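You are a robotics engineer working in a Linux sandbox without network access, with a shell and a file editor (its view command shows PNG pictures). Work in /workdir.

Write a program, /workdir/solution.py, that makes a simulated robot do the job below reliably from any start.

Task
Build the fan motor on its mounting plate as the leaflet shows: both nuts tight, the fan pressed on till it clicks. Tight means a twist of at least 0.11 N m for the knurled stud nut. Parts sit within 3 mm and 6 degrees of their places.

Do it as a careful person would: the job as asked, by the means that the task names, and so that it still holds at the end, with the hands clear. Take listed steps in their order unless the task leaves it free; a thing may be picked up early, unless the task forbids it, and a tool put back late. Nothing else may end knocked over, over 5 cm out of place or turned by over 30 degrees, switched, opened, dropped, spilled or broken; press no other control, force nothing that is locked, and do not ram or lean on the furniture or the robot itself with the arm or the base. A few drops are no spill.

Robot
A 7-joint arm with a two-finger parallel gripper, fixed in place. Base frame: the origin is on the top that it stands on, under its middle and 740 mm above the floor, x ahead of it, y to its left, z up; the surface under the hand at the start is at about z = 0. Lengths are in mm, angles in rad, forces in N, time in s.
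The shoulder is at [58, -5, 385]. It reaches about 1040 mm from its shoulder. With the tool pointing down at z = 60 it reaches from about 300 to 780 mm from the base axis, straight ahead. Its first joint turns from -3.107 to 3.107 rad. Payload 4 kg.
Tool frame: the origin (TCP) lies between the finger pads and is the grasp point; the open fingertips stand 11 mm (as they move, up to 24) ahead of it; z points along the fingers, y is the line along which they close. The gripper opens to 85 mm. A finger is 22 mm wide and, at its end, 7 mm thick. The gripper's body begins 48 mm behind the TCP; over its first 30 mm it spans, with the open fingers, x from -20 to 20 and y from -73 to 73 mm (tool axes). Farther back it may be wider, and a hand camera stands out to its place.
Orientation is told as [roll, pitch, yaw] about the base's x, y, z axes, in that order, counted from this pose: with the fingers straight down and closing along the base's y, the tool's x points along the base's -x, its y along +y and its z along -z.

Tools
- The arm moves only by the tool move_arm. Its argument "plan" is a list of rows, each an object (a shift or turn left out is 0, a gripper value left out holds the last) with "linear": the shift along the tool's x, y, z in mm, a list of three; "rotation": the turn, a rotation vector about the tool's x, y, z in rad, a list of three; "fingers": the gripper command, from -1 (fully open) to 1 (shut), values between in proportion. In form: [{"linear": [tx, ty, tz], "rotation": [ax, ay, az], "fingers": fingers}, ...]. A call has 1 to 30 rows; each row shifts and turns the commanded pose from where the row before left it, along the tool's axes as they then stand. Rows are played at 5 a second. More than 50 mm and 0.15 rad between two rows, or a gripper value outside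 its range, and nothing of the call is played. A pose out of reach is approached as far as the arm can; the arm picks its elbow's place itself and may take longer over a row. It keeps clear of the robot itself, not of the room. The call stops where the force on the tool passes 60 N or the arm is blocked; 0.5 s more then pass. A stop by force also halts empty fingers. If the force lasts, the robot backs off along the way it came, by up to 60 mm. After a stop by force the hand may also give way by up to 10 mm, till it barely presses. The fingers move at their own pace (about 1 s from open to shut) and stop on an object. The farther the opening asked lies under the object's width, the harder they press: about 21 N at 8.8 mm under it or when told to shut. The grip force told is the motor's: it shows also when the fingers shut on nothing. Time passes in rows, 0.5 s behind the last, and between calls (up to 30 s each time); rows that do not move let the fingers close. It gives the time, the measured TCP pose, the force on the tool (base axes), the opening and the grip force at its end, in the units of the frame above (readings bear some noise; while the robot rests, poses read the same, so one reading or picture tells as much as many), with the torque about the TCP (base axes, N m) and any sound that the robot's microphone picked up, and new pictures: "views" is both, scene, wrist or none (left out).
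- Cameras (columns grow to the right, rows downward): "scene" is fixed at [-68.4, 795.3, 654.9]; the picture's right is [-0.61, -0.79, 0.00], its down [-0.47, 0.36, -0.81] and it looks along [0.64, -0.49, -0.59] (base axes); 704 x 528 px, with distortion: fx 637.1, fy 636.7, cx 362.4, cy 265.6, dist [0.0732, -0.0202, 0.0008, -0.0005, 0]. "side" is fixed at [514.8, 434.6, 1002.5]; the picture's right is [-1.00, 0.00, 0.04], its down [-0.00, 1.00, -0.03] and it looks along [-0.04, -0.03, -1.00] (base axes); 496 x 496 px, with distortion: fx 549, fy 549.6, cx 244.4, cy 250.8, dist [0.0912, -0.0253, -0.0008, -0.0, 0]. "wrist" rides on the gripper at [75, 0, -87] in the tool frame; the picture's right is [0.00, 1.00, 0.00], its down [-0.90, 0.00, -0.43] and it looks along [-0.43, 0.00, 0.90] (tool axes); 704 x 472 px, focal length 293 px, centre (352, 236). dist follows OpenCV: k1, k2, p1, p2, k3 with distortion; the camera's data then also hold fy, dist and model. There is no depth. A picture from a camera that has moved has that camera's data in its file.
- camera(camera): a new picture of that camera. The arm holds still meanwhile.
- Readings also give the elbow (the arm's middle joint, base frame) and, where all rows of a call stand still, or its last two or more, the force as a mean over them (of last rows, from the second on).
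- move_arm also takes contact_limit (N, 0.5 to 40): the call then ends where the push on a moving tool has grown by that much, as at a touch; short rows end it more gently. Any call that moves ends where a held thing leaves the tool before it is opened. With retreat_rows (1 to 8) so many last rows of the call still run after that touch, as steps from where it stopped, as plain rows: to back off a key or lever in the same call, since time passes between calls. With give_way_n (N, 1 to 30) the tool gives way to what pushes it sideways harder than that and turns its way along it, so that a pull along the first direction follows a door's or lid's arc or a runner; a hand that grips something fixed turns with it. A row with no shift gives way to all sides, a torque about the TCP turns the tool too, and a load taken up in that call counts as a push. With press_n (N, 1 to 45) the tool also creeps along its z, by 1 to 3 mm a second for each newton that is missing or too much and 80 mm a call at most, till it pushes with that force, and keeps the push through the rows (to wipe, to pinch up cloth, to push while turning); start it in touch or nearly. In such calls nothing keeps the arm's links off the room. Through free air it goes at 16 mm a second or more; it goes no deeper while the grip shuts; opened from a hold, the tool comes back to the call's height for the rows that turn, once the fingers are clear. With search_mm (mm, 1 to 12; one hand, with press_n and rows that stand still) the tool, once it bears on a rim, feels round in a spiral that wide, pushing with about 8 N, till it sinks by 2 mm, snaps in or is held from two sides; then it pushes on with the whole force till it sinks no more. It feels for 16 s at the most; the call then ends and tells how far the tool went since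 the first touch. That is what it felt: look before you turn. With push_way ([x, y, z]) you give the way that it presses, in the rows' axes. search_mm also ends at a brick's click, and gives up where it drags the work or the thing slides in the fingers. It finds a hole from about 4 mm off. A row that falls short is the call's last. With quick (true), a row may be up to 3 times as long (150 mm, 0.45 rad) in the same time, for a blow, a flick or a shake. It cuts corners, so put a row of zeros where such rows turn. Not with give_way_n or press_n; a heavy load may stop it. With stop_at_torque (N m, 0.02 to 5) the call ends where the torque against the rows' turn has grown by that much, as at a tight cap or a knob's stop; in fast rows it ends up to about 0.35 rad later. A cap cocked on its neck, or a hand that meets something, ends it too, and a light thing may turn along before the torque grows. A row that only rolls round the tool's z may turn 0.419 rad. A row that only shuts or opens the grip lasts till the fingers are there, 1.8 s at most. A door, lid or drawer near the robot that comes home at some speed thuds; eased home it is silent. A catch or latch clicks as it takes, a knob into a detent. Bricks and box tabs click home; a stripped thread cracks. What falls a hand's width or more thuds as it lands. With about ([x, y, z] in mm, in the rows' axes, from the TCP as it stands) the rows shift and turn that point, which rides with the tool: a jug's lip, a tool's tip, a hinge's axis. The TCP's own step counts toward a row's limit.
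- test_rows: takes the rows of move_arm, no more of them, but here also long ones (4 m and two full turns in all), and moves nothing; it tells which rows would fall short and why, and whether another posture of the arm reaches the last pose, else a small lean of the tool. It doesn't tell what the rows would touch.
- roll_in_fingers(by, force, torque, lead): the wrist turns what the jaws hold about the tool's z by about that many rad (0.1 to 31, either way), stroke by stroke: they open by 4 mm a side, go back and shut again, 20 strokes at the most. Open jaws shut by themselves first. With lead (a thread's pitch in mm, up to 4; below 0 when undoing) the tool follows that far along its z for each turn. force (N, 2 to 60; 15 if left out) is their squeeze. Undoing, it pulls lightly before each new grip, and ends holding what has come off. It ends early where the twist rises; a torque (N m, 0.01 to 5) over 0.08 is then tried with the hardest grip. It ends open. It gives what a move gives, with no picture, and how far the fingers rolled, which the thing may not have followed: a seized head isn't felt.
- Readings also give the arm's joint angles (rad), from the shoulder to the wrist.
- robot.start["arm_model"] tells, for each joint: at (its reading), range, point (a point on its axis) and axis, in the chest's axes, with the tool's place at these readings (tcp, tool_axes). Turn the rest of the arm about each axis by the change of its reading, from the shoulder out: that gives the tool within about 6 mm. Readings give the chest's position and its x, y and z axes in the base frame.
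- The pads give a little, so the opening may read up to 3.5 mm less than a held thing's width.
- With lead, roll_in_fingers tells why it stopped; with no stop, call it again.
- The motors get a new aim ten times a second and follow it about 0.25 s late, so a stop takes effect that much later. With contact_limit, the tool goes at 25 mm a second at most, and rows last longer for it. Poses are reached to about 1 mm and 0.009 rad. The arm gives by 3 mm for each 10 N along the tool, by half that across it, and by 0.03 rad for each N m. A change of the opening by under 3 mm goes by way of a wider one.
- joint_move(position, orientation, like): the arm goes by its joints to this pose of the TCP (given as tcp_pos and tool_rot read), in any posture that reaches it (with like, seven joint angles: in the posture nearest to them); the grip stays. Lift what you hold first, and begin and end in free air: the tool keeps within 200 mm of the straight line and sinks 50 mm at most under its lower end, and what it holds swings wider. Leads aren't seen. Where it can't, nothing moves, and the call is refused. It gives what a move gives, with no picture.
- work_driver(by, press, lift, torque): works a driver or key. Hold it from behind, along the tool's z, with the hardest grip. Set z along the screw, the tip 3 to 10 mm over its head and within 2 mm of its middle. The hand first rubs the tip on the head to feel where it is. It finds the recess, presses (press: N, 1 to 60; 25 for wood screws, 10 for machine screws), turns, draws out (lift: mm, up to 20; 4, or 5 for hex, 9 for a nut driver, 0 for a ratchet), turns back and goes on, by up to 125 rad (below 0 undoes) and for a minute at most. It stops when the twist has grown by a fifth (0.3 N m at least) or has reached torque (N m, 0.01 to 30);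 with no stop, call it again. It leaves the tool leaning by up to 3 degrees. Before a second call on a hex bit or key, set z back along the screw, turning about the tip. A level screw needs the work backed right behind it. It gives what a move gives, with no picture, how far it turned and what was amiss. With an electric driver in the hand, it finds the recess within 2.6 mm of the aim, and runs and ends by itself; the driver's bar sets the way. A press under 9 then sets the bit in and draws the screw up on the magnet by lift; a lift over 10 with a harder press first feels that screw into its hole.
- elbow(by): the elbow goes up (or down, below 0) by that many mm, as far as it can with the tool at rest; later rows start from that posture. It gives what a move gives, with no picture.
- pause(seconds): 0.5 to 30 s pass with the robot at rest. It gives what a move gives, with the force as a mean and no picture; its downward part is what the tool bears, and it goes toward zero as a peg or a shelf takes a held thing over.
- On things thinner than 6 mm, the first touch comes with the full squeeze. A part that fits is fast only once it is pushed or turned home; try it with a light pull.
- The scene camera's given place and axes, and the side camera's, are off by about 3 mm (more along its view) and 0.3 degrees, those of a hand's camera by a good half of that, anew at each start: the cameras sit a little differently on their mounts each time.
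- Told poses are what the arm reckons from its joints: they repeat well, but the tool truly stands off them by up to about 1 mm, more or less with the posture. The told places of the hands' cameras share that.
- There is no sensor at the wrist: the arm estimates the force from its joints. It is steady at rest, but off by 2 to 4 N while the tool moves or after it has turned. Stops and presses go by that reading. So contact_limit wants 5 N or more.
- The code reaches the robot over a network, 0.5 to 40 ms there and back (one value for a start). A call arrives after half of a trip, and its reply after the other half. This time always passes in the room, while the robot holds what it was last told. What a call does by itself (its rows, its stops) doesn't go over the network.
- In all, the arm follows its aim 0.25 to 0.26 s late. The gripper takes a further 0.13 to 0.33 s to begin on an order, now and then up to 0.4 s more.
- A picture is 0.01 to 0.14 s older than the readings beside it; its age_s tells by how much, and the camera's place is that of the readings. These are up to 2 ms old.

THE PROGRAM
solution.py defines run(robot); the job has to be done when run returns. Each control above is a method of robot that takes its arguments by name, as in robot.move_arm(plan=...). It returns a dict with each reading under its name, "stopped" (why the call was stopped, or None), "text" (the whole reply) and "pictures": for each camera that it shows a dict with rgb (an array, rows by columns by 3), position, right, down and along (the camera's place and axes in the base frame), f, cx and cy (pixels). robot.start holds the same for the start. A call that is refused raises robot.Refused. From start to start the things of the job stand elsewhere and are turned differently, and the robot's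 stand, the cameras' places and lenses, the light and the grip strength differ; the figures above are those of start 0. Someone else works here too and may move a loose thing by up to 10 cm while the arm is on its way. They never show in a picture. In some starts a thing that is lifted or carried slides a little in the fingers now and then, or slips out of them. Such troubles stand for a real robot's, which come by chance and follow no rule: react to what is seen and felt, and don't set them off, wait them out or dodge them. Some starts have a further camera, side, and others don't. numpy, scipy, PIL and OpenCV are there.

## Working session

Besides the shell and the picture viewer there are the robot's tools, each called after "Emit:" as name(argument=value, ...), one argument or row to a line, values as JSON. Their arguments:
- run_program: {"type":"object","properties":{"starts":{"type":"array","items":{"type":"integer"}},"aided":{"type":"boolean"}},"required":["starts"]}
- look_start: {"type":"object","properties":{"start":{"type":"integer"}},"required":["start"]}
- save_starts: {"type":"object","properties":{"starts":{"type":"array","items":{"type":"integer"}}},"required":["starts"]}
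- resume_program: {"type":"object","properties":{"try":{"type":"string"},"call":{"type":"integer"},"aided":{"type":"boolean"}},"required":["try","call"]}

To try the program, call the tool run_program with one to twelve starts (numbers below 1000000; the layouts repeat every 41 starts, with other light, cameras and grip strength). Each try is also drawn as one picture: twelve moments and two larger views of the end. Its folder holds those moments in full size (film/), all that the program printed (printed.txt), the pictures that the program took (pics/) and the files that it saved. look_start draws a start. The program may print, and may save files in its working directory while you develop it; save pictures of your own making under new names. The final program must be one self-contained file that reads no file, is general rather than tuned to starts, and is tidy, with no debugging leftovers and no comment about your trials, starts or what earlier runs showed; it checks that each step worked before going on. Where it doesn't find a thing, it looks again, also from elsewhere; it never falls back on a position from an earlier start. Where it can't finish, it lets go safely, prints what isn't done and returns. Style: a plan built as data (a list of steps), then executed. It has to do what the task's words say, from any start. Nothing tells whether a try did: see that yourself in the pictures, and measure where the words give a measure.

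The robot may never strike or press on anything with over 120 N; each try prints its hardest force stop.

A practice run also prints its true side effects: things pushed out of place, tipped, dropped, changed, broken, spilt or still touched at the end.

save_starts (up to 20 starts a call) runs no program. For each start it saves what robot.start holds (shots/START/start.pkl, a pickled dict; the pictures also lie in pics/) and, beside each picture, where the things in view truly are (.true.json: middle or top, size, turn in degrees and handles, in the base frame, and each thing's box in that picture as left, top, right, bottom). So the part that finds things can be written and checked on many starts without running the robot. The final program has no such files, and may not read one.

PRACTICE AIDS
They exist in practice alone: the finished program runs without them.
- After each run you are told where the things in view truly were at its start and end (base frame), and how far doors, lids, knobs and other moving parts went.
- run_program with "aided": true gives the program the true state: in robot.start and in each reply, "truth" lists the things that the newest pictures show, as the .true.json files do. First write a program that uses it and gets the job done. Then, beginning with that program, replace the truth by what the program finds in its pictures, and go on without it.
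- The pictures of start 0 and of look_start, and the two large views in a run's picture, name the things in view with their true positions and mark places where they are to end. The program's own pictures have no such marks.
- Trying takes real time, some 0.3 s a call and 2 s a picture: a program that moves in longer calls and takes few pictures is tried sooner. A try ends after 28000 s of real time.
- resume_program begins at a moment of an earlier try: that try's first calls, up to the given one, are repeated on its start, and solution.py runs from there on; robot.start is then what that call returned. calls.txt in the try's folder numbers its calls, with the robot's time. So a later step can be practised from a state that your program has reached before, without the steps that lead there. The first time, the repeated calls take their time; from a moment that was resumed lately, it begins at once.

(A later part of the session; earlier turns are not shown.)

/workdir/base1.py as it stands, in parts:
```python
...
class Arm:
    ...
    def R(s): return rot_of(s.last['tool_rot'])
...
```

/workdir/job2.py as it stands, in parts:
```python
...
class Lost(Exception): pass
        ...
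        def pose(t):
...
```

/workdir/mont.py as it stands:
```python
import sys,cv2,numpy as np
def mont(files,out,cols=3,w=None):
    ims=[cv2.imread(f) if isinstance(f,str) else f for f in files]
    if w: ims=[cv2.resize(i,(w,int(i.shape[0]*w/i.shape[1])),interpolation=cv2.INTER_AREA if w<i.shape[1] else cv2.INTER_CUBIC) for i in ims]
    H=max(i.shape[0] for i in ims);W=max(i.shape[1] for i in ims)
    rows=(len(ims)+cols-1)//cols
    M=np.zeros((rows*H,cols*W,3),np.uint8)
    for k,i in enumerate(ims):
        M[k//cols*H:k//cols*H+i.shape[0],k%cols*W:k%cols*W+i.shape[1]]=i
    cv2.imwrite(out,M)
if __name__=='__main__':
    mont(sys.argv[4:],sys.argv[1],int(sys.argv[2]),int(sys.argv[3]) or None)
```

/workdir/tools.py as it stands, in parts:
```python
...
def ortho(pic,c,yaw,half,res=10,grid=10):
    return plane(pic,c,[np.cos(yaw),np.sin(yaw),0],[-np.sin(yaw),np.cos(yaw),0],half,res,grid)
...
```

View /workdir/v/a.png

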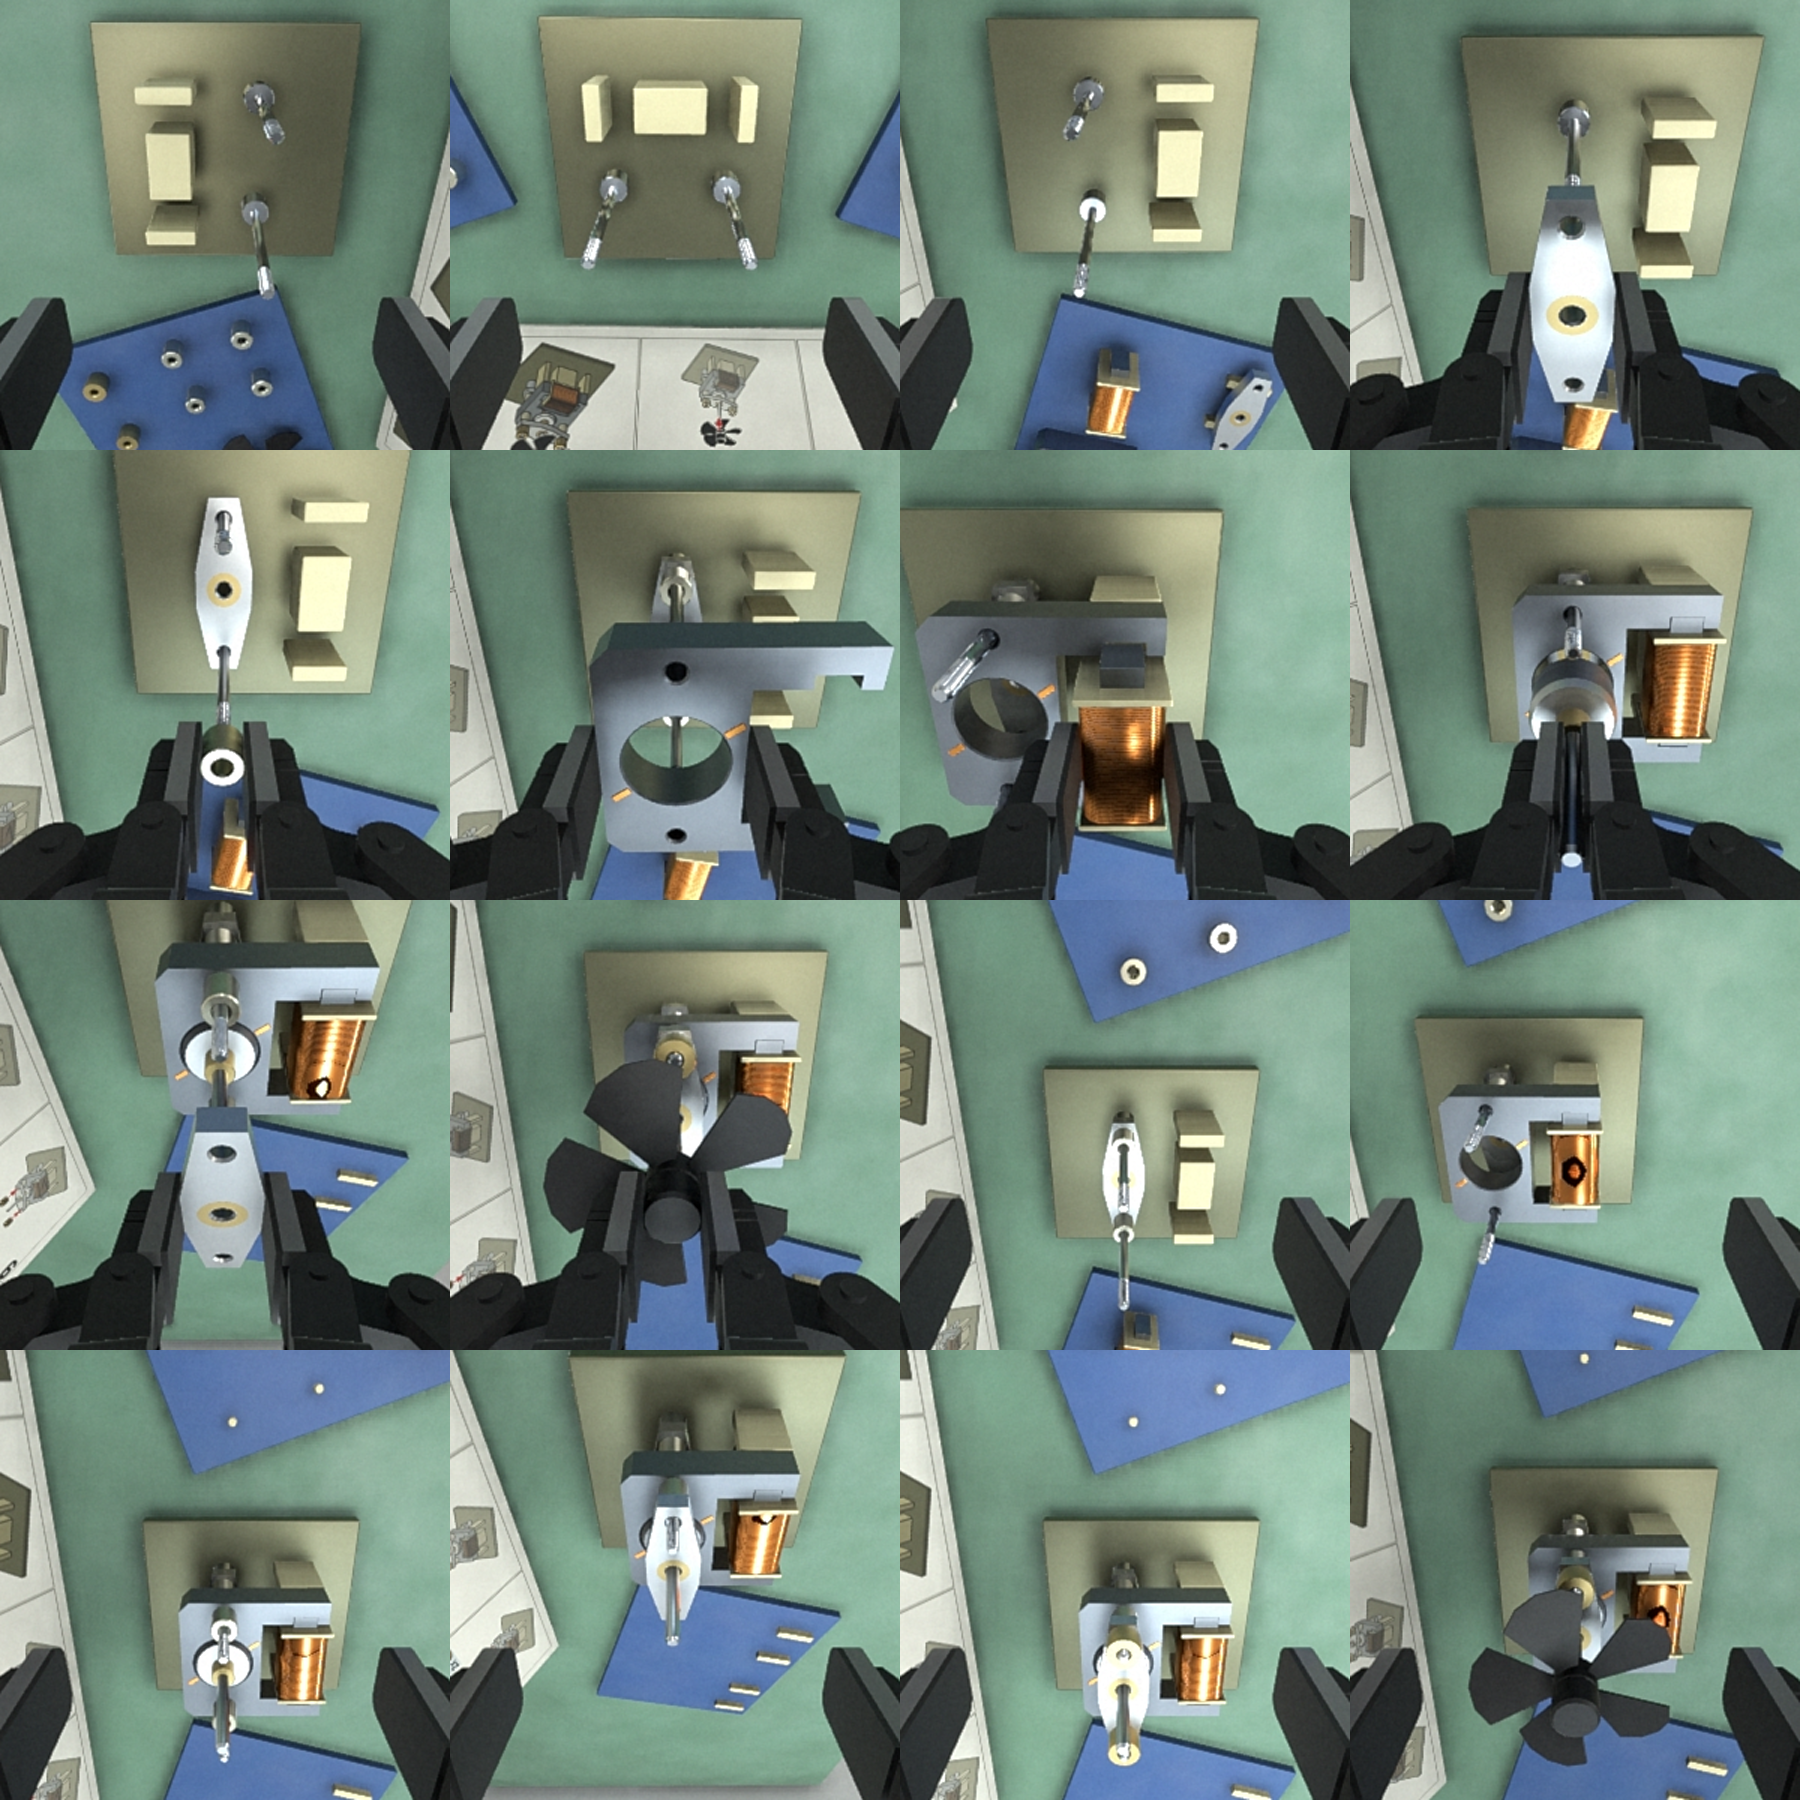

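```bash
mkdir -p /workdir/src && cd /workdir && cat > src/a_geometry.py <<'E'
from collections import namedtuple

import cv2
import numpy as np
from scipy.spatial.transform import Rotation

# ---------------------------------------------------------------- geometry

X, Y, Z = np.eye(3)
DOWN = np.diag([-1.0, 1.0, -1.0])


def turn(axis, angle=1.0):
    return Rotation.from_rotvec(np.asarray(axis, float) * angle).as_matrix()


def rotvec(rot):
    return Rotation.from_matrix(rot).as_rotvec()


def norm(v):
    return np.linalg.norm(v, axis=-1)


def unit(v):
    return v / np.maximum(norm(v), 1e-9)[..., None]


class Pose:
    """A rigid placement; called on points, it carries them to the outer frame."""

    def __init__(self, pos=(0, 0, 0), rot=np.eye(3)):
        self.pos, self.rot = np.array(pos, float), rot

    def __call__(self, points):
        return np.asarray(points) @ self.rot.T + self.pos

    def __matmul__(self, other):
        return Pose(self(other.pos), self.rot @ other.rot)

    def __add__(self, shift):
        return Pose(self.pos + shift, self.rot)

    def inverse(self):
        return Pose(-self.pos @ self.rot, self.rot.T)

    def at_height(self, z):
        return Pose([*self.pos[:2], z], self.rot)

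    @property
    def yaw(self):
        return np.arctan2(-self.rot[0, 1], self.rot[1, 1])

    @property
    def tilt(self):
        return np.arccos(np.clip(self.rot[2, 2], -1, 1))


Prism = namedtuple("Prism", "outline low high holes marks pose", defaults=((), (), Pose()))
ROUND = 36


def disc(diameter, x=0.0):
    angles = np.arange(ROUND) * 2 * np.pi / ROUND
    return np.c_[np.cos(angles), np.sin(angles)] * diameter / 2 + [x, 0]


def box(x0, x1, y0, y1):
    return np.array([(x0, y0), (x1, y0), (x1, y1), (x0, y1)], float)


def mirrored(*right_half):
    return np.array([*right_half, *[(-x, y) for x, y in reversed(right_half)]], float)


def prism_edges(prism, spacing=2.0):
    """Samples along a prism's edges: point, tangent and the two faces' normals."""
    samples = []
    loops = [prism.outline, *(hole[::-1] for hole in prism.holes), *prism.marks]
    for loop in loops:
        corners = np.c_[loop, np.zeros(len(loop))]
        sides = np.roll(corners, -1, 0) - corners
        tangents = unit(sides)
        normals = np.cross(tangents, Z)
        ends = np.cumsum(norm(sides))
        count = max(16, int(ends[-1] / spacing))
        for along in (np.arange(count) + 0.5) * ends[-1] / count:
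            i = np.searchsorted(ends, along)
            point = corners[i] + sides[i] + tangents[i] * (along - ends[i])
            samples.append((point + prism.high * Z, tangents[i], normals[i], Z))
            samples.append((point + prism.low * Z, tangents[i], normals[i], -Z))
        if loop is prism.outline:
            for z in np.arange(prism.low + 1.5, prism.high - 1, spacing):
                samples += [(c + z * Z, Z, normals[i - 1], normals[i]) for i, c in enumerate(corners)]
    samples = np.array(samples) @ prism.pose.rot.T
    samples[:, 0] += prism.pose.pos
    return samples


def prism_points(prism):
    """Points that fill a prism, a millimetre apart."""
    low = np.floor(prism.outline.min(0))
    mask = np.zeros(np.ceil((prism.outline.max(0) - low) * 4 + 1).astype(int)[::-1], np.uint8)
    cv2.fillPoly(mask, [np.int32(np.round((loop - low) * 4)) for loop in (prism.outline, *prism.holes)], 1)
    flat = np.argwhere(mask[::4, ::4].T) + low
    heights = np.linspace(prism.low + 0.4, prism.high - 0.4, int(prism.high - prism.low) + 1)
    return prism.pose(np.c_[np.tile(flat, (len(heights), 1)), np.repeat(heights, len(flat))])


class Shape:
    """A solid made of prisms, with the edges that a camera can see on it."""

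    def __init__(self, *prisms):
        self.prisms = prisms
        self.points = np.concatenate([prism_points(p) for p in prisms])
        self.low = np.floor(self.points.min(0)) - 2
        self.size = np.ptp(self.points, axis=0)
        self.middle = self.points.min(0) + self.size / 2
        self.cells = np.zeros((self.size + 6).astype(int), bool)
        self.cells[tuple(np.round(self.points - self.low).astype(int).T)] = True
        edges = np.concatenate([prism_edges(p) for p in prisms])
        self.edges = edges[~self.holds(self.beside(edges))]

    @staticmethod
    def beside(edges):
        return edges[:, 0] + 1.2 * unit(edges[:, 2] + edges[:, 3])

    def holds(self, points):
        cells = np.clip((points - self.low + 0.5).astype(int), 0, np.array(self.cells.shape) - 1)
        return self.cells[cells[..., 0], cells[..., 1], cells[..., 2]]

    def hides(self, points, eye):
        steps = np.arange(0.5, norm(self.size), 1.5)[:, None, None]
        return self.holds(points + steps * unit(eye - points)).any(0)

    def outline(self, pose, eye):
        """Points and tangents, in the base frame, of the visible rims of upward faces."""
        eye, up = pose.inverse()(eye), pose.rot[2]
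        point, tangent, first, second = self.edges.transpose(1, 0, 2)
        sight = eye - point
        smooth = (first * second).sum(1) > 0.97
        grazed = ((first * sight).sum(1) * (second * sight).sum(1) < 0) & (abs(tangent @ up) < 0.7)
        edges = self.edges[np.where(smooth, grazed, np.maximum(first @ up, second @ up) > 0.5)]
        edges = edges[~self.hides(self.beside(edges), eye)]
        return pose(edges[:, 0]), edges[:, 1] @ pose.rot.T

    def placed(self, pose):
        return [p._replace(pose=pose @ p.pose) for p in self.prisms]


E
cat > dev1.py <<'E'
exec(open('/workdir/src/a_geometry.py').read())
import pickle,glob,time
from mont import mont
np.set_printoptions(precision=2,suppress=True,linewidth=200)
def fingertip(w): return np.sqrt(57.5**2-(w/2-5.5)**2)-33
PLATE=Shape(Prism(box(-62,62,-48,80),0,10),Prism(box(29,36,30,54),10,48),Prism(box(-36,-29,30,54),10,48),Prism(box(-16,16,31.6,51.6),10,41),
  *[Prism(disc(d,x),10,t) for x in(-29,29) for d,t in((14,26),(5,104))])
class View:
    def __init__(s,pic,gam=1.):
        s.tool=Pose(pic['tcp'],pic['R']); s.opening=pic['w']
        s.told=Pose(pic['position'],np.array([pic['right'],pic['down'],pic['along']]).T); s.f=s.f0=pic['f']; s.c=np.array([pic['cx'],pic['cy']])-.5
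        s.rgb=pic['rgb']; s.im=cv2.GaussianBlur((255*(pic['rgb']/255.)**gam).astype(np.float32),(0,0),.7); s.correct(np.zeros(7))
    def correct(s,e): s.cam=s.told@Pose(e[:3],turn(e[3:6])); s.f=s.f0*(1+e[6])
    def project(s,P):
        d=s.cam.inverse()(P); return s.c+s.f*d[...,:2]/d[...,2:]
    def clear(s,P):
        uv=s.project(P); ok=((uv>4)&(uv<np.array(s.im.shape[1::-1])-5)).all(-1)
        inv=s.tool.inverse(); e=inv(s.cam.pos); d=inv(P)-e
        for x in (13,0,-13):
            t=(x-e[0])/np.minimum(d[...,0],-1e-6); q=e+d*t[...,None]
            ok&=~((t<1)&(((abs(q[...,1])>s.opening/2-1)&(q[...,2]<fingertip(s.opening)+3))|(q[...,2]<-35)))
        return ok
    def sample(s,uv): uv=uv.astype(np.float32); return cv2.remap(s.im,uv[...,0],uv[...,1],cv2.INTER_CUBIC,borderMode=cv2.BORDER_REPLICATE)
    def match(s,P,T,reach):
        uv=s.project(P); t=unit(s.project(P+.1*T)-uv); n=t[:,::-1]*[1,-1]
        o=np.arange(-reach-1,reach+1.01,.5)
        pr=sum(s.sample(uv[:,None]+o[:,None]*n[:,None]+k*t[:,None]) for k in(-1,0,1))/3
        d=pr[:,2:]-pr[:,:-2]; g=norm(d); o=o[2:-2]
        a,b,c=g[:,:-2],g[:,1:-1],g[:,2:]
        i=np.argmax(np.where((b>=a)&(b>c),np.sqrt(b)*np.exp(-(o/reach)**2),0),1); k=np.arange(len(P))
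        a,b,c=a[k,i],b[k,i],c[k,i]; peak=(b>=a)&(b>c)
        off=o[i]+np.where(peak,.25*(a-c)/np.minimum(a-2*b+c,-1e-6),0)
        return n,off,np.where(peak,b,0),np.sign(d[k,i+1].sum(1))
def fit(views,shape,pose,sig,eye=np.zeros(7),esig=np.zeros(7),reaches=(8,6,4,3,2,2,2),bs=.5):
    sig=np.r_[sig,esig,bs]; x=np.zeros(14)
    for reach in reaches:
        p=Pose(pose.pos+x[:3],turn(x[3:6])@pose.rot); J=[];r=[];W=[];info=[]
        for v in views:
            v.correct(eye+x[6:13]); P,T=shape.outline(p,v.cam.pos); ok=v.clear(P); P,T=P[ok],T[ok]
            n,off,st,pol=v.match(P,T,reach); d=v.cam.inverse()(P)
            gc=v.f/d[:,2:]*np.c_[n,-(n*d[:,:2]).sum(1)/d[:,2]]; g=gc@v.cam.rot.T
            J.append(np.c_[g,np.cross(P-p.pos,g),-gc,-np.cross(d,gc),v.f*(n*d[:,:2]).sum(1)/d[:,2],-pol]); off=off+pol*x[13]; r.append(off)
            W.append(st**2/(st**2+100)/(1+(off/(reach/4))**2)); info.append((P,n,off,st))
        J,r,W=map(np.concatenate,(J,r,W)); A=J*sig; W=W/.5**2
        x=sig*np.linalg.solve(A.T@(A*W[:,None])+np.eye(14),A.T@(W*(r+J@x)))
    st=np.concatenate([i[3] for i in info])
    return Pose(pose.pos+x[:3],turn(x[3:6])@pose.rot),eye+x[6:13],x[13],np.mean(st**2/(st**2+36)*np.exp(-(r/.8)**2)),info
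def draw(v,info,k=4,pad=12):
    P,n,off,st=info; uv=v.project(P); lo=np.maximum(uv.min(0)-pad,0).astype(int); hi=(uv.max(0)+pad).astype(int)
    im=cv2.resize(v.rgb[lo[1]:hi[1],lo[0]:hi[0],::-1],None,fx=k,fy=k,interpolation=cv2.INTER_CUBIC)
    for u,m,o,s in zip(uv,n,off,st):
        a=(u-lo+.5)*k-.5; cv2.circle(im,tuple(np.int32(a*8)),8,(0,255,0) if s>6 and abs(o)<.6 else (0,0,255),-1,cv2.LINE_AA,3)
    return im
def load(d): return {p['name']:p for p in pickle.load(open(d+'/log.pkl','rb'))[::-1]}
RUNS=sorted(glob.glob('/workdir/runs/014_*'))+[f'/workdir/runs/013_start{s}' for s in (1,3,8,12)]
def truth(p,n): return [t for t in p['truth'] if n in t['name'] and ('board' in n or 'board' not in t['name'])]
E
cat > t1.py <<'E'
from dev1 import *
for gam in (1,2.2):
  for d in RUNS:
    L=load(d); M=np.array([*truth(L['plate0.0'],'plate')[0]['centre'][:2],0])+[0,-16,0]
    vs=[View(L[n],gam) for n in('plate-3.1','plate-1.6','plate0.0','survey')]
    p,e,b,sc,info=fit(vs,PLATE,Pose(M),[10,10,1,0,0,.2],esig=[2,2,3,.003,.003,.003,.01])
    print(d[-8:],p.pos-M,round(p.yaw*57.3,2),e[:3],e[3:]*1000,round(b,2),round(sc,2))
mont([draw(v,i) for v,i in zip(vs,info)][:3],'v/a.png',2)
E
python t1.py
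```

```text
_start10 [-1.13  0.44 -0.26] 0.07 [ 0.15  0.99 -3.76] [ 1.52 -1.48 -2.76 11.07] -0.45 0.65
_start11 [ 0.54 -0.14 -0.36] -0.77 [ 1.56  1.11 -2.59] [ 1.76 -5.35 11.22  8.66] -0.43 0.65
_start13 [-0.91  0.28 -0.47] -0.76 [ 1.3   1.19 -3.79] [ 2.3  -4.98  7.47  1.  ] -0.41 0.66
_start14 [0.63 1.72 0.03] -0.31 [-0.51 -1.25 -5.66] [ 0.3   0.93  0.31 11.71] -0.46 0.64
4_start2 [-0.72  0.12 -0.42] -0.96 [ 1.    0.4  -2.48] [ 2.68 -4.39 17.51  4.56] -0.3 0.69
_start29 [-0.64  0.34 -0.3 ] -0.19 [-0.2   1.06 -2.27] [ 5.72 -0.63 -0.08 15.42] -0.46 0.66
_start34 [-0.08 -0.96 -0.53] -0.16 [0.08 0.98 0.94] [ 2.   -4.92  1.51  6.68] -0.3 0.59
4_start4 [ 0.61  0.01 -0.42] 0.05 [ 0.57  0.84 -3.43] [ 0.24  0.05 -0.02 10.97] -0.48 0.68
4_start5 [ 0.87 -0.5  -0.34] -0.17 [ 0.21  0.58 -3.59] [ 1.67 -3.52 -1.99 13.71] -0.41 0.62
4_start6 [-0.6  -1.19 -0.48] 0.24 [-0.92  2.26 -1.13] [ 7.18 -4.34 -7.51  8.1 ] -0.36 0.65
4_start7 [-0.59  0.45 -0.6 ] 0.02 [-1.6   0.86 -2.91] [ 5.01  4.53  2.31 13.02] -0.45 0.68
4_start9 [ 0.09 -0.88 -0.47] -0.13 [ 0.57  0.44 -4.24] [ 2.58  1.6  -0.11 13.31] -0.44 0.67
3_start1 [ 0.63 -0.31 -0.57] -0.09 [-0.33  1.15 -2.93] [1.48 2.26 0.06 7.53] -0.47 0.67
3_start3 [-0.27  0.69 -0.23] -0.82 [-0.15  0.03 -0.71] [ 6.1  -7.65 13.04 -6.44] -0.2 0.61
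3_start8 [-0.36  0.13  0.16] -0.07 [ 0.44  0.72 -1.12] [ 4.8   1.54 -1.8   9.71] -0.42 0.58
_start12 [-0.02 -0.05 -0.66] -0.1 [-0.47  0.49 -6.62] [ 0.53 -0.92 -1.31 14.6 ] -0.34 0.64
_start10 [-1.09  0.5  -0.27] 0.09 [ 0.13  1.14 -4.02] [ 2.05 -1.17 -3.14 12.06] -0.52 0.61
_start11 [ 0.63 -0.07 -0.39] -0.66 [ 1.41  1.11 -3.06] [ 1.72 -4.26  9.65 10.35] -0.5 0.63
_start13 [-0.88  0.31 -0.5 ] -0.76 [ 1.26  1.26 -4.08] [ 2.62 -4.67  7.24  2.62] -0.47 0.6
_start14 [0.67 1.79 0.01] -0.3 [-0.49 -1.13 -5.77] [ 0.69  1.09 -0.09 12.1 ] -0.49 0.6
4_start2 [-0.71  0.15 -0.45] -0.98 [ 0.96  0.41 -2.73] [ 2.85 -4.18 17.58  5.95] -0.33 0.7
_start29 [-0.61  0.38 -0.32] -0.2 [-0.23  1.08 -2.39] [ 5.78 -0.42 -0.07 15.94] -0.52 0.63
_start34 [-0.04 -0.88 -0.49] -0.13 [0.09 0.94 0.67] [ 1.75 -4.92  1.45  7.11] -0.33 0.56
4_start4 [ 0.64  0.05 -0.41] 0.04 [ 0.61  0.85 -3.57] [ 0.23 -0.05  0.09 11.48] -0.52 0.67
4_start5 [ 0.91 -0.44 -0.33] -0.15 [ 0.2   0.49 -3.55] [ 1.16 -3.36 -2.21 13.32] -0.52 0.6
4_start6 [-0.59 -1.13 -0.45] 0.21 [-0.93  2.44 -1.27] [ 7.79 -4.25 -7.59  9.07] -0.43 0.59
4_start7 [-0.59  0.47 -0.59] -0.01 [-1.57  0.99 -2.97] [ 5.49  4.4   2.53 13.33] -0.47 0.66
4_start9 [ 0.12 -0.83 -0.5 ] -0.13 [ 0.54  0.64 -4.59] [ 3.4   1.87 -0.29 14.93] -0.5 0.61
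3_start1 [ 0.69 -0.23 -0.55] -0.11 [-0.27  1.1  -2.97] [1.2  2.24 0.06 7.08] -0.49 0.63
3_start3 [-0.23  0.73 -0.29] -0.75 [-0.22  0.08 -1.2 ] [ 6.42 -6.95 12.06 -3.31] -0.38 0.59
3_start8 [-0.34  0.19  0.08] -0.05 [ 0.42  0.77 -1.38] [ 5.1   1.76 -2.24 11.13] -0.54 0.53
_start12 [-0.    0.03 -0.74] -0.13 [-0.46  0.75 -7.25] [ 1.6  -0.89 -1.14 17.07] -0.33 0.61
```

View /workdir/v/a.png

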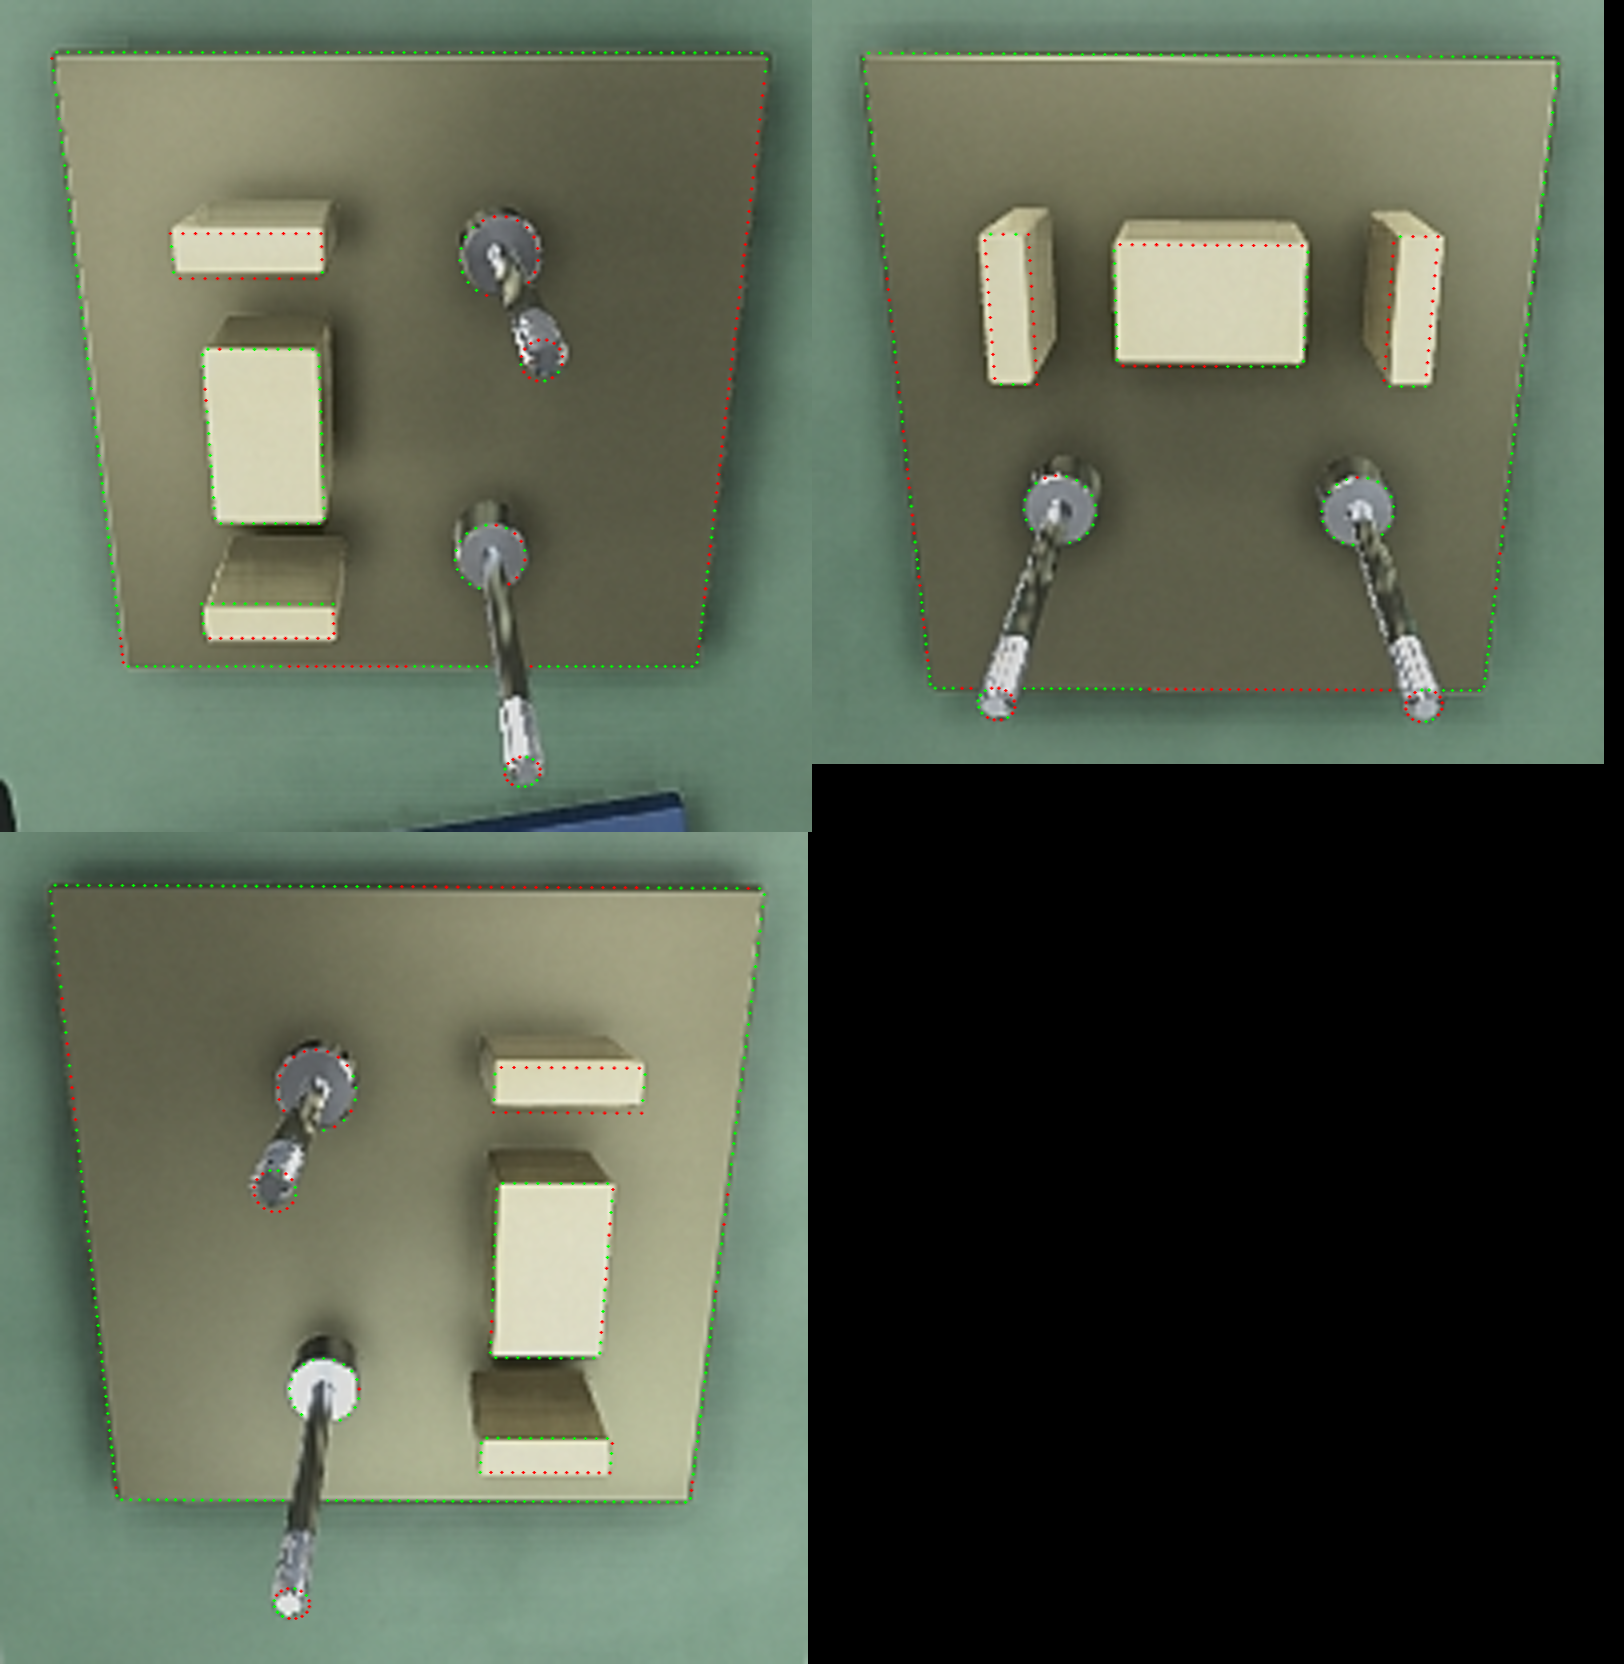

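```bash
cd /workdir && python - <<'E'
s=open('src/a_geometry.py').read()
s=s.replace('''"outline low high holes marks pose", defaults=((), (), Pose()))''','''"outline low high holes marks pose matt", defaults=((), (), Pose(), False))''')
s=s.replace('''        edges = np.concatenate([prism_edges(p) for p in prisms])
        self.edges = edges[~self.holds(self.beside(edges))]
''','''        edges = [prism_edges(p) for p in prisms]
        matt = np.repeat([p.matt for p in prisms], [len(e) for e in edges])
        edges = np.concatenate(edges)
        outer = ~self.holds(self.beside(edges))
        self.edges, self.matt = edges[outer], matt[outer]
''')
s=s.replace('''        grazed = ((first * sight).sum(1) * (second * sight).sum(1) < 0) & (abs(tangent @ up) < 0.7)
        edges = self.edges[np.where(smooth, grazed, np.maximum(first @ up, second @ up) > 0.5)]''','''        grazed = ((first * sight).sum(1) * (second * sight).sum(1) < 0) & (abs(tangent @ up) < 0.7)
        edges = self.edges[np.where(smooth | self.matt, grazed, np.maximum(first @ up, second @ up) > 0.5)]''')
open('src/a_geometry.py','w').write(s)
s=open('dev1.py').read()
s=s.replace("Prism(box(-62,62,-48,80),0,10),Prism(box(29,36,30,54),10,48),Prism(box(-36,-29,30,54),10,48)","Prism(box(-62,62,-48,80),0,10,matt=True),Prism(box(30,37,30,54),10,48),Prism(box(-37,-30,30,54),10,48)")
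s=s.replace("s.im=cv2.GaussianBlur((255*(pic['rgb']/255.)**gam).astype(np.float32),(0,0),.7)","im=pic['rgb'].astype(np.float32); m=im.mean(2,keepdims=True); s.im=cv2.GaussianBlur(m+(im-m)*gam,(0,0),.7)")
open('dev1.py','w').write(s)
E
cat > t1.py <<'E'
from dev1 import *
import sys
from scipy.optimize import least_squares
gam=float(sys.argv[1])
def mk(g): return Shape(Prism(box(-g[0],g[0],g[1],g[2]),g[3],g[4],matt=True),Prism(box(g[5],g[6],g[7],g[8]),10,g[9]),Prism(box(-g[6],-g[5],g[7],g[8]),10,g[9]),Prism(box(-g[10],g[10],g[11],g[12]),10,g[13]),
  *[Prism(disc(d,x),10,t) for x in(-29,29) for d,t in((g[14],26),(g[15],g[16]))])
g=np.array([62,-48,80,0.5,9.5,30,37,30,54,48,16,31.6,51.6,41,14,5,104.])
def dP(P):
    # d(point)/d(g)
    D=np.zeros((len(P),3,len(g))); x,y,z=P.T; sx=np.sign(x); e=lambda a,b:abs(a-b)<.02
    pl=z<12; sb=e(z,g[9]); mb=e(z,g[13])
    for m,ax,k,s in((pl&e(abs(x),g[0]),0,0,sx),(pl&e(y,g[1]),1,1,1),(pl&e(y,g[2]),1,2,1),(e(z,g[3]),2,3,1),(e(z,g[4]),2,4,1),(sb&e(abs(x),g[5]),0,5,sx),(sb&e(abs(x),g[6]),0,6,sx),(sb&e(y,g[7]),1,7,1),(sb&e(y,g[8]),1,8,1),(sb,2,9,1),(mb&e(abs(x),g[10]),0,10,sx),(mb&e(y,g[11]),1,11,1),(mb&e(y,g[12]),1,12,1),(mb,2,13,1),(z>90,2,16,1)):
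        D[:,ax,k]=m*s
    rad=unit(np.c_[x-29*sx,y,0*z])/2; D[:,:,14]=rad*e(z,26)[:,None]; D[:,:,15]=rad*(z>90)[:,None]
    return D
data=[]
for d in RUNS:
    L=load(d); M=np.array([*truth(L['plate0.0'],'plate')[0]['centre'][:2],0])+[0,-16,0]
    data.append((d,M,[View(L[n],gam) for n in('plate-3.1','plate-1.6','plate0.0','survey','rotor board','boardr','plateb') if n in L]))
for it in range(3):
  S=mk(g); A=[];R=[];out=[]
  for d,M,vs in data:
    p,e,b,sc,info=fit(vs,S,Pose(M),[10,10,.7,0,0,.2],esig=[2,2,3,.003,.003,.003,0],bs=0)
    if it==2: print(d[-8:],p.pos-M,round(p.yaw*57.3,2),e[:3],e[3:]*1000,round(b,2),round(sc,2))
    out.append(np.r_[p.pos-M,p.yaw*57.3,e[:3],e[3:6]*1000,sc])
    for v,(P,n,off,st) in zip(vs,info):
        dd=v.cam.inverse()(P); gg=(v.f/dd[:,2:]*np.c_[n,-(n*dd[:,:2]).sum(1)/dd[:,2]])@v.cam.rot.T
        w=np.sqrt(st**2/(st**2+100)/(1+(off/.8)**2)); A.append(np.einsum('ni,nik->nk',gg,dP(p.inverse()(P)))*w[:,None]); R.append(off*w)
  A=np.concatenate(A);R=np.concatenate(R); g=g+np.linalg.solve(A.T@A+np.eye(len(g))*50,A.T@R); print(g); print(np.mean(out,0),np.std(out,0))
mont([draw(v,i) for v,i in zip(vs,info)][:3],'v/a.png',2)
E
python t1.py 1 & python t1.py 3 > /tmp/o3; wait; cat /tmp/o3
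```

```text
[ 61.87 -48.01  79.79   1.47  10.09  29.88  37.    30.14  54.08  47.64  16.06  32.01  51.99  40.65  13.96   4.68 103.73]
[-0.02  0.1  -0.12 -0.05 -0.08  0.69 -2.3   1.44 -0.28 -0.25  0.63] [0.61 0.7  0.16 0.08 0.73 0.61 1.58 2.41 2.92 2.17 0.03]
[ 61.77 -47.93  79.67   1.98  10.47  29.85  36.99  30.22  54.11  47.54  16.06  32.12  52.1   40.55  13.95   4.42 103.57]
[-0.04  0.05 -0.09 -0.02 -0.17  0.44 -2.18  0.4   0.05 -1.06  0.7 ] [0.61 0.71 0.2  0.06 0.72 0.59 1.62 2.29 2.74 2.06 0.04]
_start10 [-1.16  0.43  0.16] 0.04 [-0.01  0.68 -2.58] [-1.42 -1.51 -1.24  0.  ] 0.0 0.73
_start11 [ 0.76 -0.17 -0.02] -0.14 [ 0.93  0.46 -1.9 ] [-2.55 -1.02  2.41  0.  ] 0.0 0.73
_start13 [-0.73  0.28 -0.2 ] -0.08 [ 0.33  0.65 -4.78] [-1.18  1.06 -3.14  0.  ] 0.0 0.74
_start14 [0.72 1.69 0.5 ] -0.08 [-0.95 -1.39 -4.31] [-1.83  3.27 -2.97  0.  ] 0.0 0.7
4_start2 [-0.41  0.12 -0.21] -0.05 [ 0.82  0.12 -2.24] [ 0.45 -0.53  2.16  0.  ] 0.0 0.77
_start29 [-0.58  0.35  0.04] 0.02 [-0.45  0.29 -0.29] [ 0.9   0.82 -2.44  0.  ] 0.0 0.76
_start34 [-0.14 -1.05 -0.28] 0.11 [-0.15  0.19  1.42] [-1.7  -3.44 -2.03  0.  ] 0.0 0.63
4_start4 [ 0.62  0.08 -0.09] -0.03 [ 0.5   0.41 -2.6 ] [-3.41  0.05  1.48  0.  ] 0.0 0.77
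4_start5 [ 0.9  -0.49  0.  ] -0.05 [-0.12 -0.13 -1.83] [-2.81 -2.33 -2.67  0.  ] 0.0 0.69
4_start6 [-0.62 -1.32 -0.33] 0.04 [-1.01  1.35 -1.08] [ 1.39 -5.24 -3.94  0.  ] 0.0 0.74
4_start7 [-0.56  0.54 -0.24] 0.01 [-1.68  0.47 -1.28] [2.22 5.1  2.12 0.  ] 0.0 0.77
4_start9 [ 0.1  -0.86 -0.12] -0.01 [ 0.45 -0.06 -2.72] [-1.15  2.46 -1.77  0.  ] 0.0 0.76
3_start1 [ 0.62 -0.28 -0.25] -0.01 [-0.61  0.85 -2.34] [-0.69  3.47 -1.08  0.  ] 0.0 0.75
3_start3 [-0.04  0.72 -0.17] 0.04 [-0.84 -0.01 -2.27] [ 5.71 -2.24 -0.98  0.  ] 0.0 0.69
3_start8 [-0.33  0.08  0.04] 0.04 [0.47 0.22 0.07] [ 1.81  1.87 -2.54  0.  ] 0.0 0.64
_start12 [ 0.04 -0.04  0.14] -0.02 [-0.45  0.36 -4.69] [-1.95 -0.68 -2.73  0.  ] 0.0 0.73
[ 61.69 -47.82  79.59   2.21  10.73  29.83  36.98  30.25  54.13  47.53  16.05  32.16  52.14  40.57  13.93   4.21 103.5 ]
[-0.05  0.01 -0.06 -0.01 -0.17  0.28 -2.09 -0.39  0.07 -1.21  0.72] [0.6  0.71 0.21 0.06 0.71 0.56 1.62 2.27 2.67 2.03 0.04]
[ 61.86 -47.96  79.77   1.42  10.23  29.86  36.97  30.17  54.09  47.47  16.04  32.04  52.    40.49  13.96   4.62 103.6 ]
[-0.05  0.04 -0.12 -0.04 -0.1   0.52 -1.87  1.22 -0.2  -0.46  0.66] [0.6  0.7  0.17 0.07 0.71 0.62 1.57 2.21 2.9  2.22 0.03]
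[ 61.76 -47.89  79.65   1.89  10.65  29.83  36.95  30.24  54.14  47.33  16.04  32.15  52.11  40.37  13.94   4.34 103.37]
[-0.08 -0.01 -0.07 -0.02 -0.17  0.29 -1.8   0.13  0.04 -0.99  0.75] [0.6  0.71 0.21 0.06 0.71 0.58 1.59 2.09 2.77 2.11 0.04]
_start10 [-1.2   0.39  0.16] 0.05 [-0.    0.51 -2.14] [-1.69 -1.6  -1.3   0.  ] 0.0 0.78
_start11 [ 0.68 -0.21  0.  ] -0.19 [ 0.9   0.48 -1.42] [-1.91 -0.92  2.55  0.  ] 0.0 0.8
_start13 [-0.74  0.22 -0.15] -0.05 [ 0.21  0.51 -4.43] [-1.47  1.61 -3.29  0.  ] 0.0 0.8
_start14 [0.67 1.64 0.51] -0.08 [-0.99 -1.48 -3.84] [-1.75  3.51 -2.93  0.  ] 0.0 0.75
4_start2 [-0.44  0.1  -0.19] -0.07 [ 0.8   0.   -1.95] [ 0.29 -0.45  2.37  0.  ] 0.0 0.82
_start29 [-0.62  0.29  0.03] -0.0 [-0.45  0.11  0.06] [ 0.5   0.75 -2.12  0.  ] 0.0 0.81
_start34 [-0.11 -1.16 -0.3 ] -0.01 [-0.05  0.2   1.66] [-1.73 -3.68 -1.06  0.  ] 0.0 0.66
4_start4 [ 0.59  0.04 -0.08] -0.04 [ 0.54  0.14 -2.31] [-4.2  -0.19  1.75  0.  ] 0.0 0.79
4_start5 [ 0.85 -0.55  0.03] -0.06 [-0.04 -0.32 -1.39] [-3.14 -2.68 -2.52  0.  ] 0.0 0.8
4_start6 [-0.65 -1.36 -0.35] 0.04 [-0.99  1.21 -0.84] [ 1.16 -5.35 -3.89  0.  ] 0.0 0.78
4_start7 [-0.6  0.5 -0.2] 0.0 [-1.66  0.3  -0.98] [1.91 4.94 2.36 0.  ] 0.0 0.81
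4_start9 [ 0.06 -0.91 -0.14] -0.01 [ 0.39 -0.17 -2.35] [-1.16  2.6  -1.61  0.  ] 0.0 0.82
3_start1 [ 0.59 -0.33 -0.24] -0.02 [-0.61  0.78 -2.06] [-0.68  3.49 -1.08  0.  ] 0.0 0.78
3_start3 [-0.06  0.68 -0.13] 0.04 [-0.89 -0.32 -1.91] [ 4.72 -1.97 -0.98  0.  ] 0.0 0.78
3_start8 [-0.34  0.04  0.09] 0.05 [0.52 0.06 0.43] [ 1.57  1.53 -2.27  0.  ] 0.0 0.72
_start12 [ 0.   -0.09  0.17] -0.04 [-0.47  0.22 -4.34] [-2.19 -0.65 -2.46  0.  ] 0.0 0.77
[ 61.69 -47.81  79.58   2.1   10.89  29.81  36.94  30.27  54.16  47.32  16.04  32.18  52.14  40.38  13.92   4.15 103.25]
[-0.08 -0.04 -0.05 -0.02 -0.17  0.14 -1.74 -0.61  0.06 -1.03  0.78] [0.6  0.72 0.21 0.06 0.71 0.57 1.59 2.14 2.72 2.06 0.04]
```

```bash
cd /workdir && python - <<'E'
s=open('dev1.py').read()
i=s.index('PLATE=Shape'); j=s.index('class View')
s=s[:i]+'''PLATE=Shape(Prism(box(-61.8,61.8,-47.9,79.8),.8,10,matt=True),Prism(box(30,37,30,54),10,47.7),Prism(box(-37,-30,30,54),10,47.7),Prism(box(-16,16,32,52),10,40.7),
  *[Prism(disc(d,x),10,t) for x in(-29,29) for d,t in((14,26),(4.5,104))])
'''+s[j:]
s=s.replace('gam=1.)','gam=2.5)')
s+='''
def calib(d):
    L=load(d); M=np.array([*truth(L['plate0.0'],'plate')[0]['centre'][:2],0])+[0,-16,0]
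    vs=[View(L[n]) for n in('plate-3.1','plate-1.6','plate0.0','survey','rotor board','boardr','plateb') if n in L]
    p,e,b,sc,info=fit(vs,PLATE,Pose(M),[10,10,.7,0,0,.2],esig=[2,2,3,.003,.003,.003,0],bs=0)
    return L,M,p,e
def aspic(v): return dict(rgb=v.rgb,position=v.cam.pos,right=v.cam.rot[:,0],down=v.cam.rot[:,1],along=v.cam.rot[:,2],f=v.f,cx=v.c[0]+.5,cy=v.c[1]+.5)
def V(L,n,e): v=View(L[n]); v.correct(e); return v
'''
open('dev1.py','w').write(s)
E
cat > t2.py <<'E'
from dev1 import *
from tools import ortho
L,M,p,e=calib('runs/014_start2')
ims=[]
for n,z in (('rotor board',14),('11fan_hi',14),('11fan_lo',14),('11fan_hi',34)):
    t=truth(L[n],'fan')[0]; yaw=np.radians(t['yaw']+180); c=np.array([*t['centre'][:2],z])+turn(Z,yaw)[:,0]*2+p.pos-M
    v=V(L,n,e); print(t,(v.cam.pos-c)@turn(Z,yaw)); q=aspic(v); q['rgb']=(255*(q['rgb']/255)**.6).astype(np.uint8); ims.append(ortho(q,c,yaw,50,8))
mont(ims,'v/a.png',2)
E
python t2.py
```

```text
{'name': 'fan', 'centre': [256.0, 231.0, 21.0], 'size': [80.0, 82.0, 26.0], 'yaw': -178.0, 'tilt': 0, 'foot_top_z': [8.0, 34.0]} [ -8.85  36.23 275.11]
{'name': 'fan', 'centre': [256.0, 231.0, 21.0], 'size': [80.0, 82.0, 26.0], 'yaw': -178.0, 'tilt': 0, 'foot_top_z': [8.0, 34.0]} [-75.93   3.56 204.31]
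{'name': 'fan', 'centre': [256.0, 231.0, 21.0], 'size': [80.0, 82.0, 26.0], 'yaw': -178.0, 'tilt': 0, 'foot_top_z': [8.0, 34.0]} [-75.69   4.66 140.21]
{'name': 'fan', 'centre': [256.0, 231.0, 21.0], 'size': [80.0, 82.0, 26.0], 'yaw': -178.0, 'tilt': 0, 'foot_top_z': [8.0, 34.0]} [-75.93   3.56 184.31]
```

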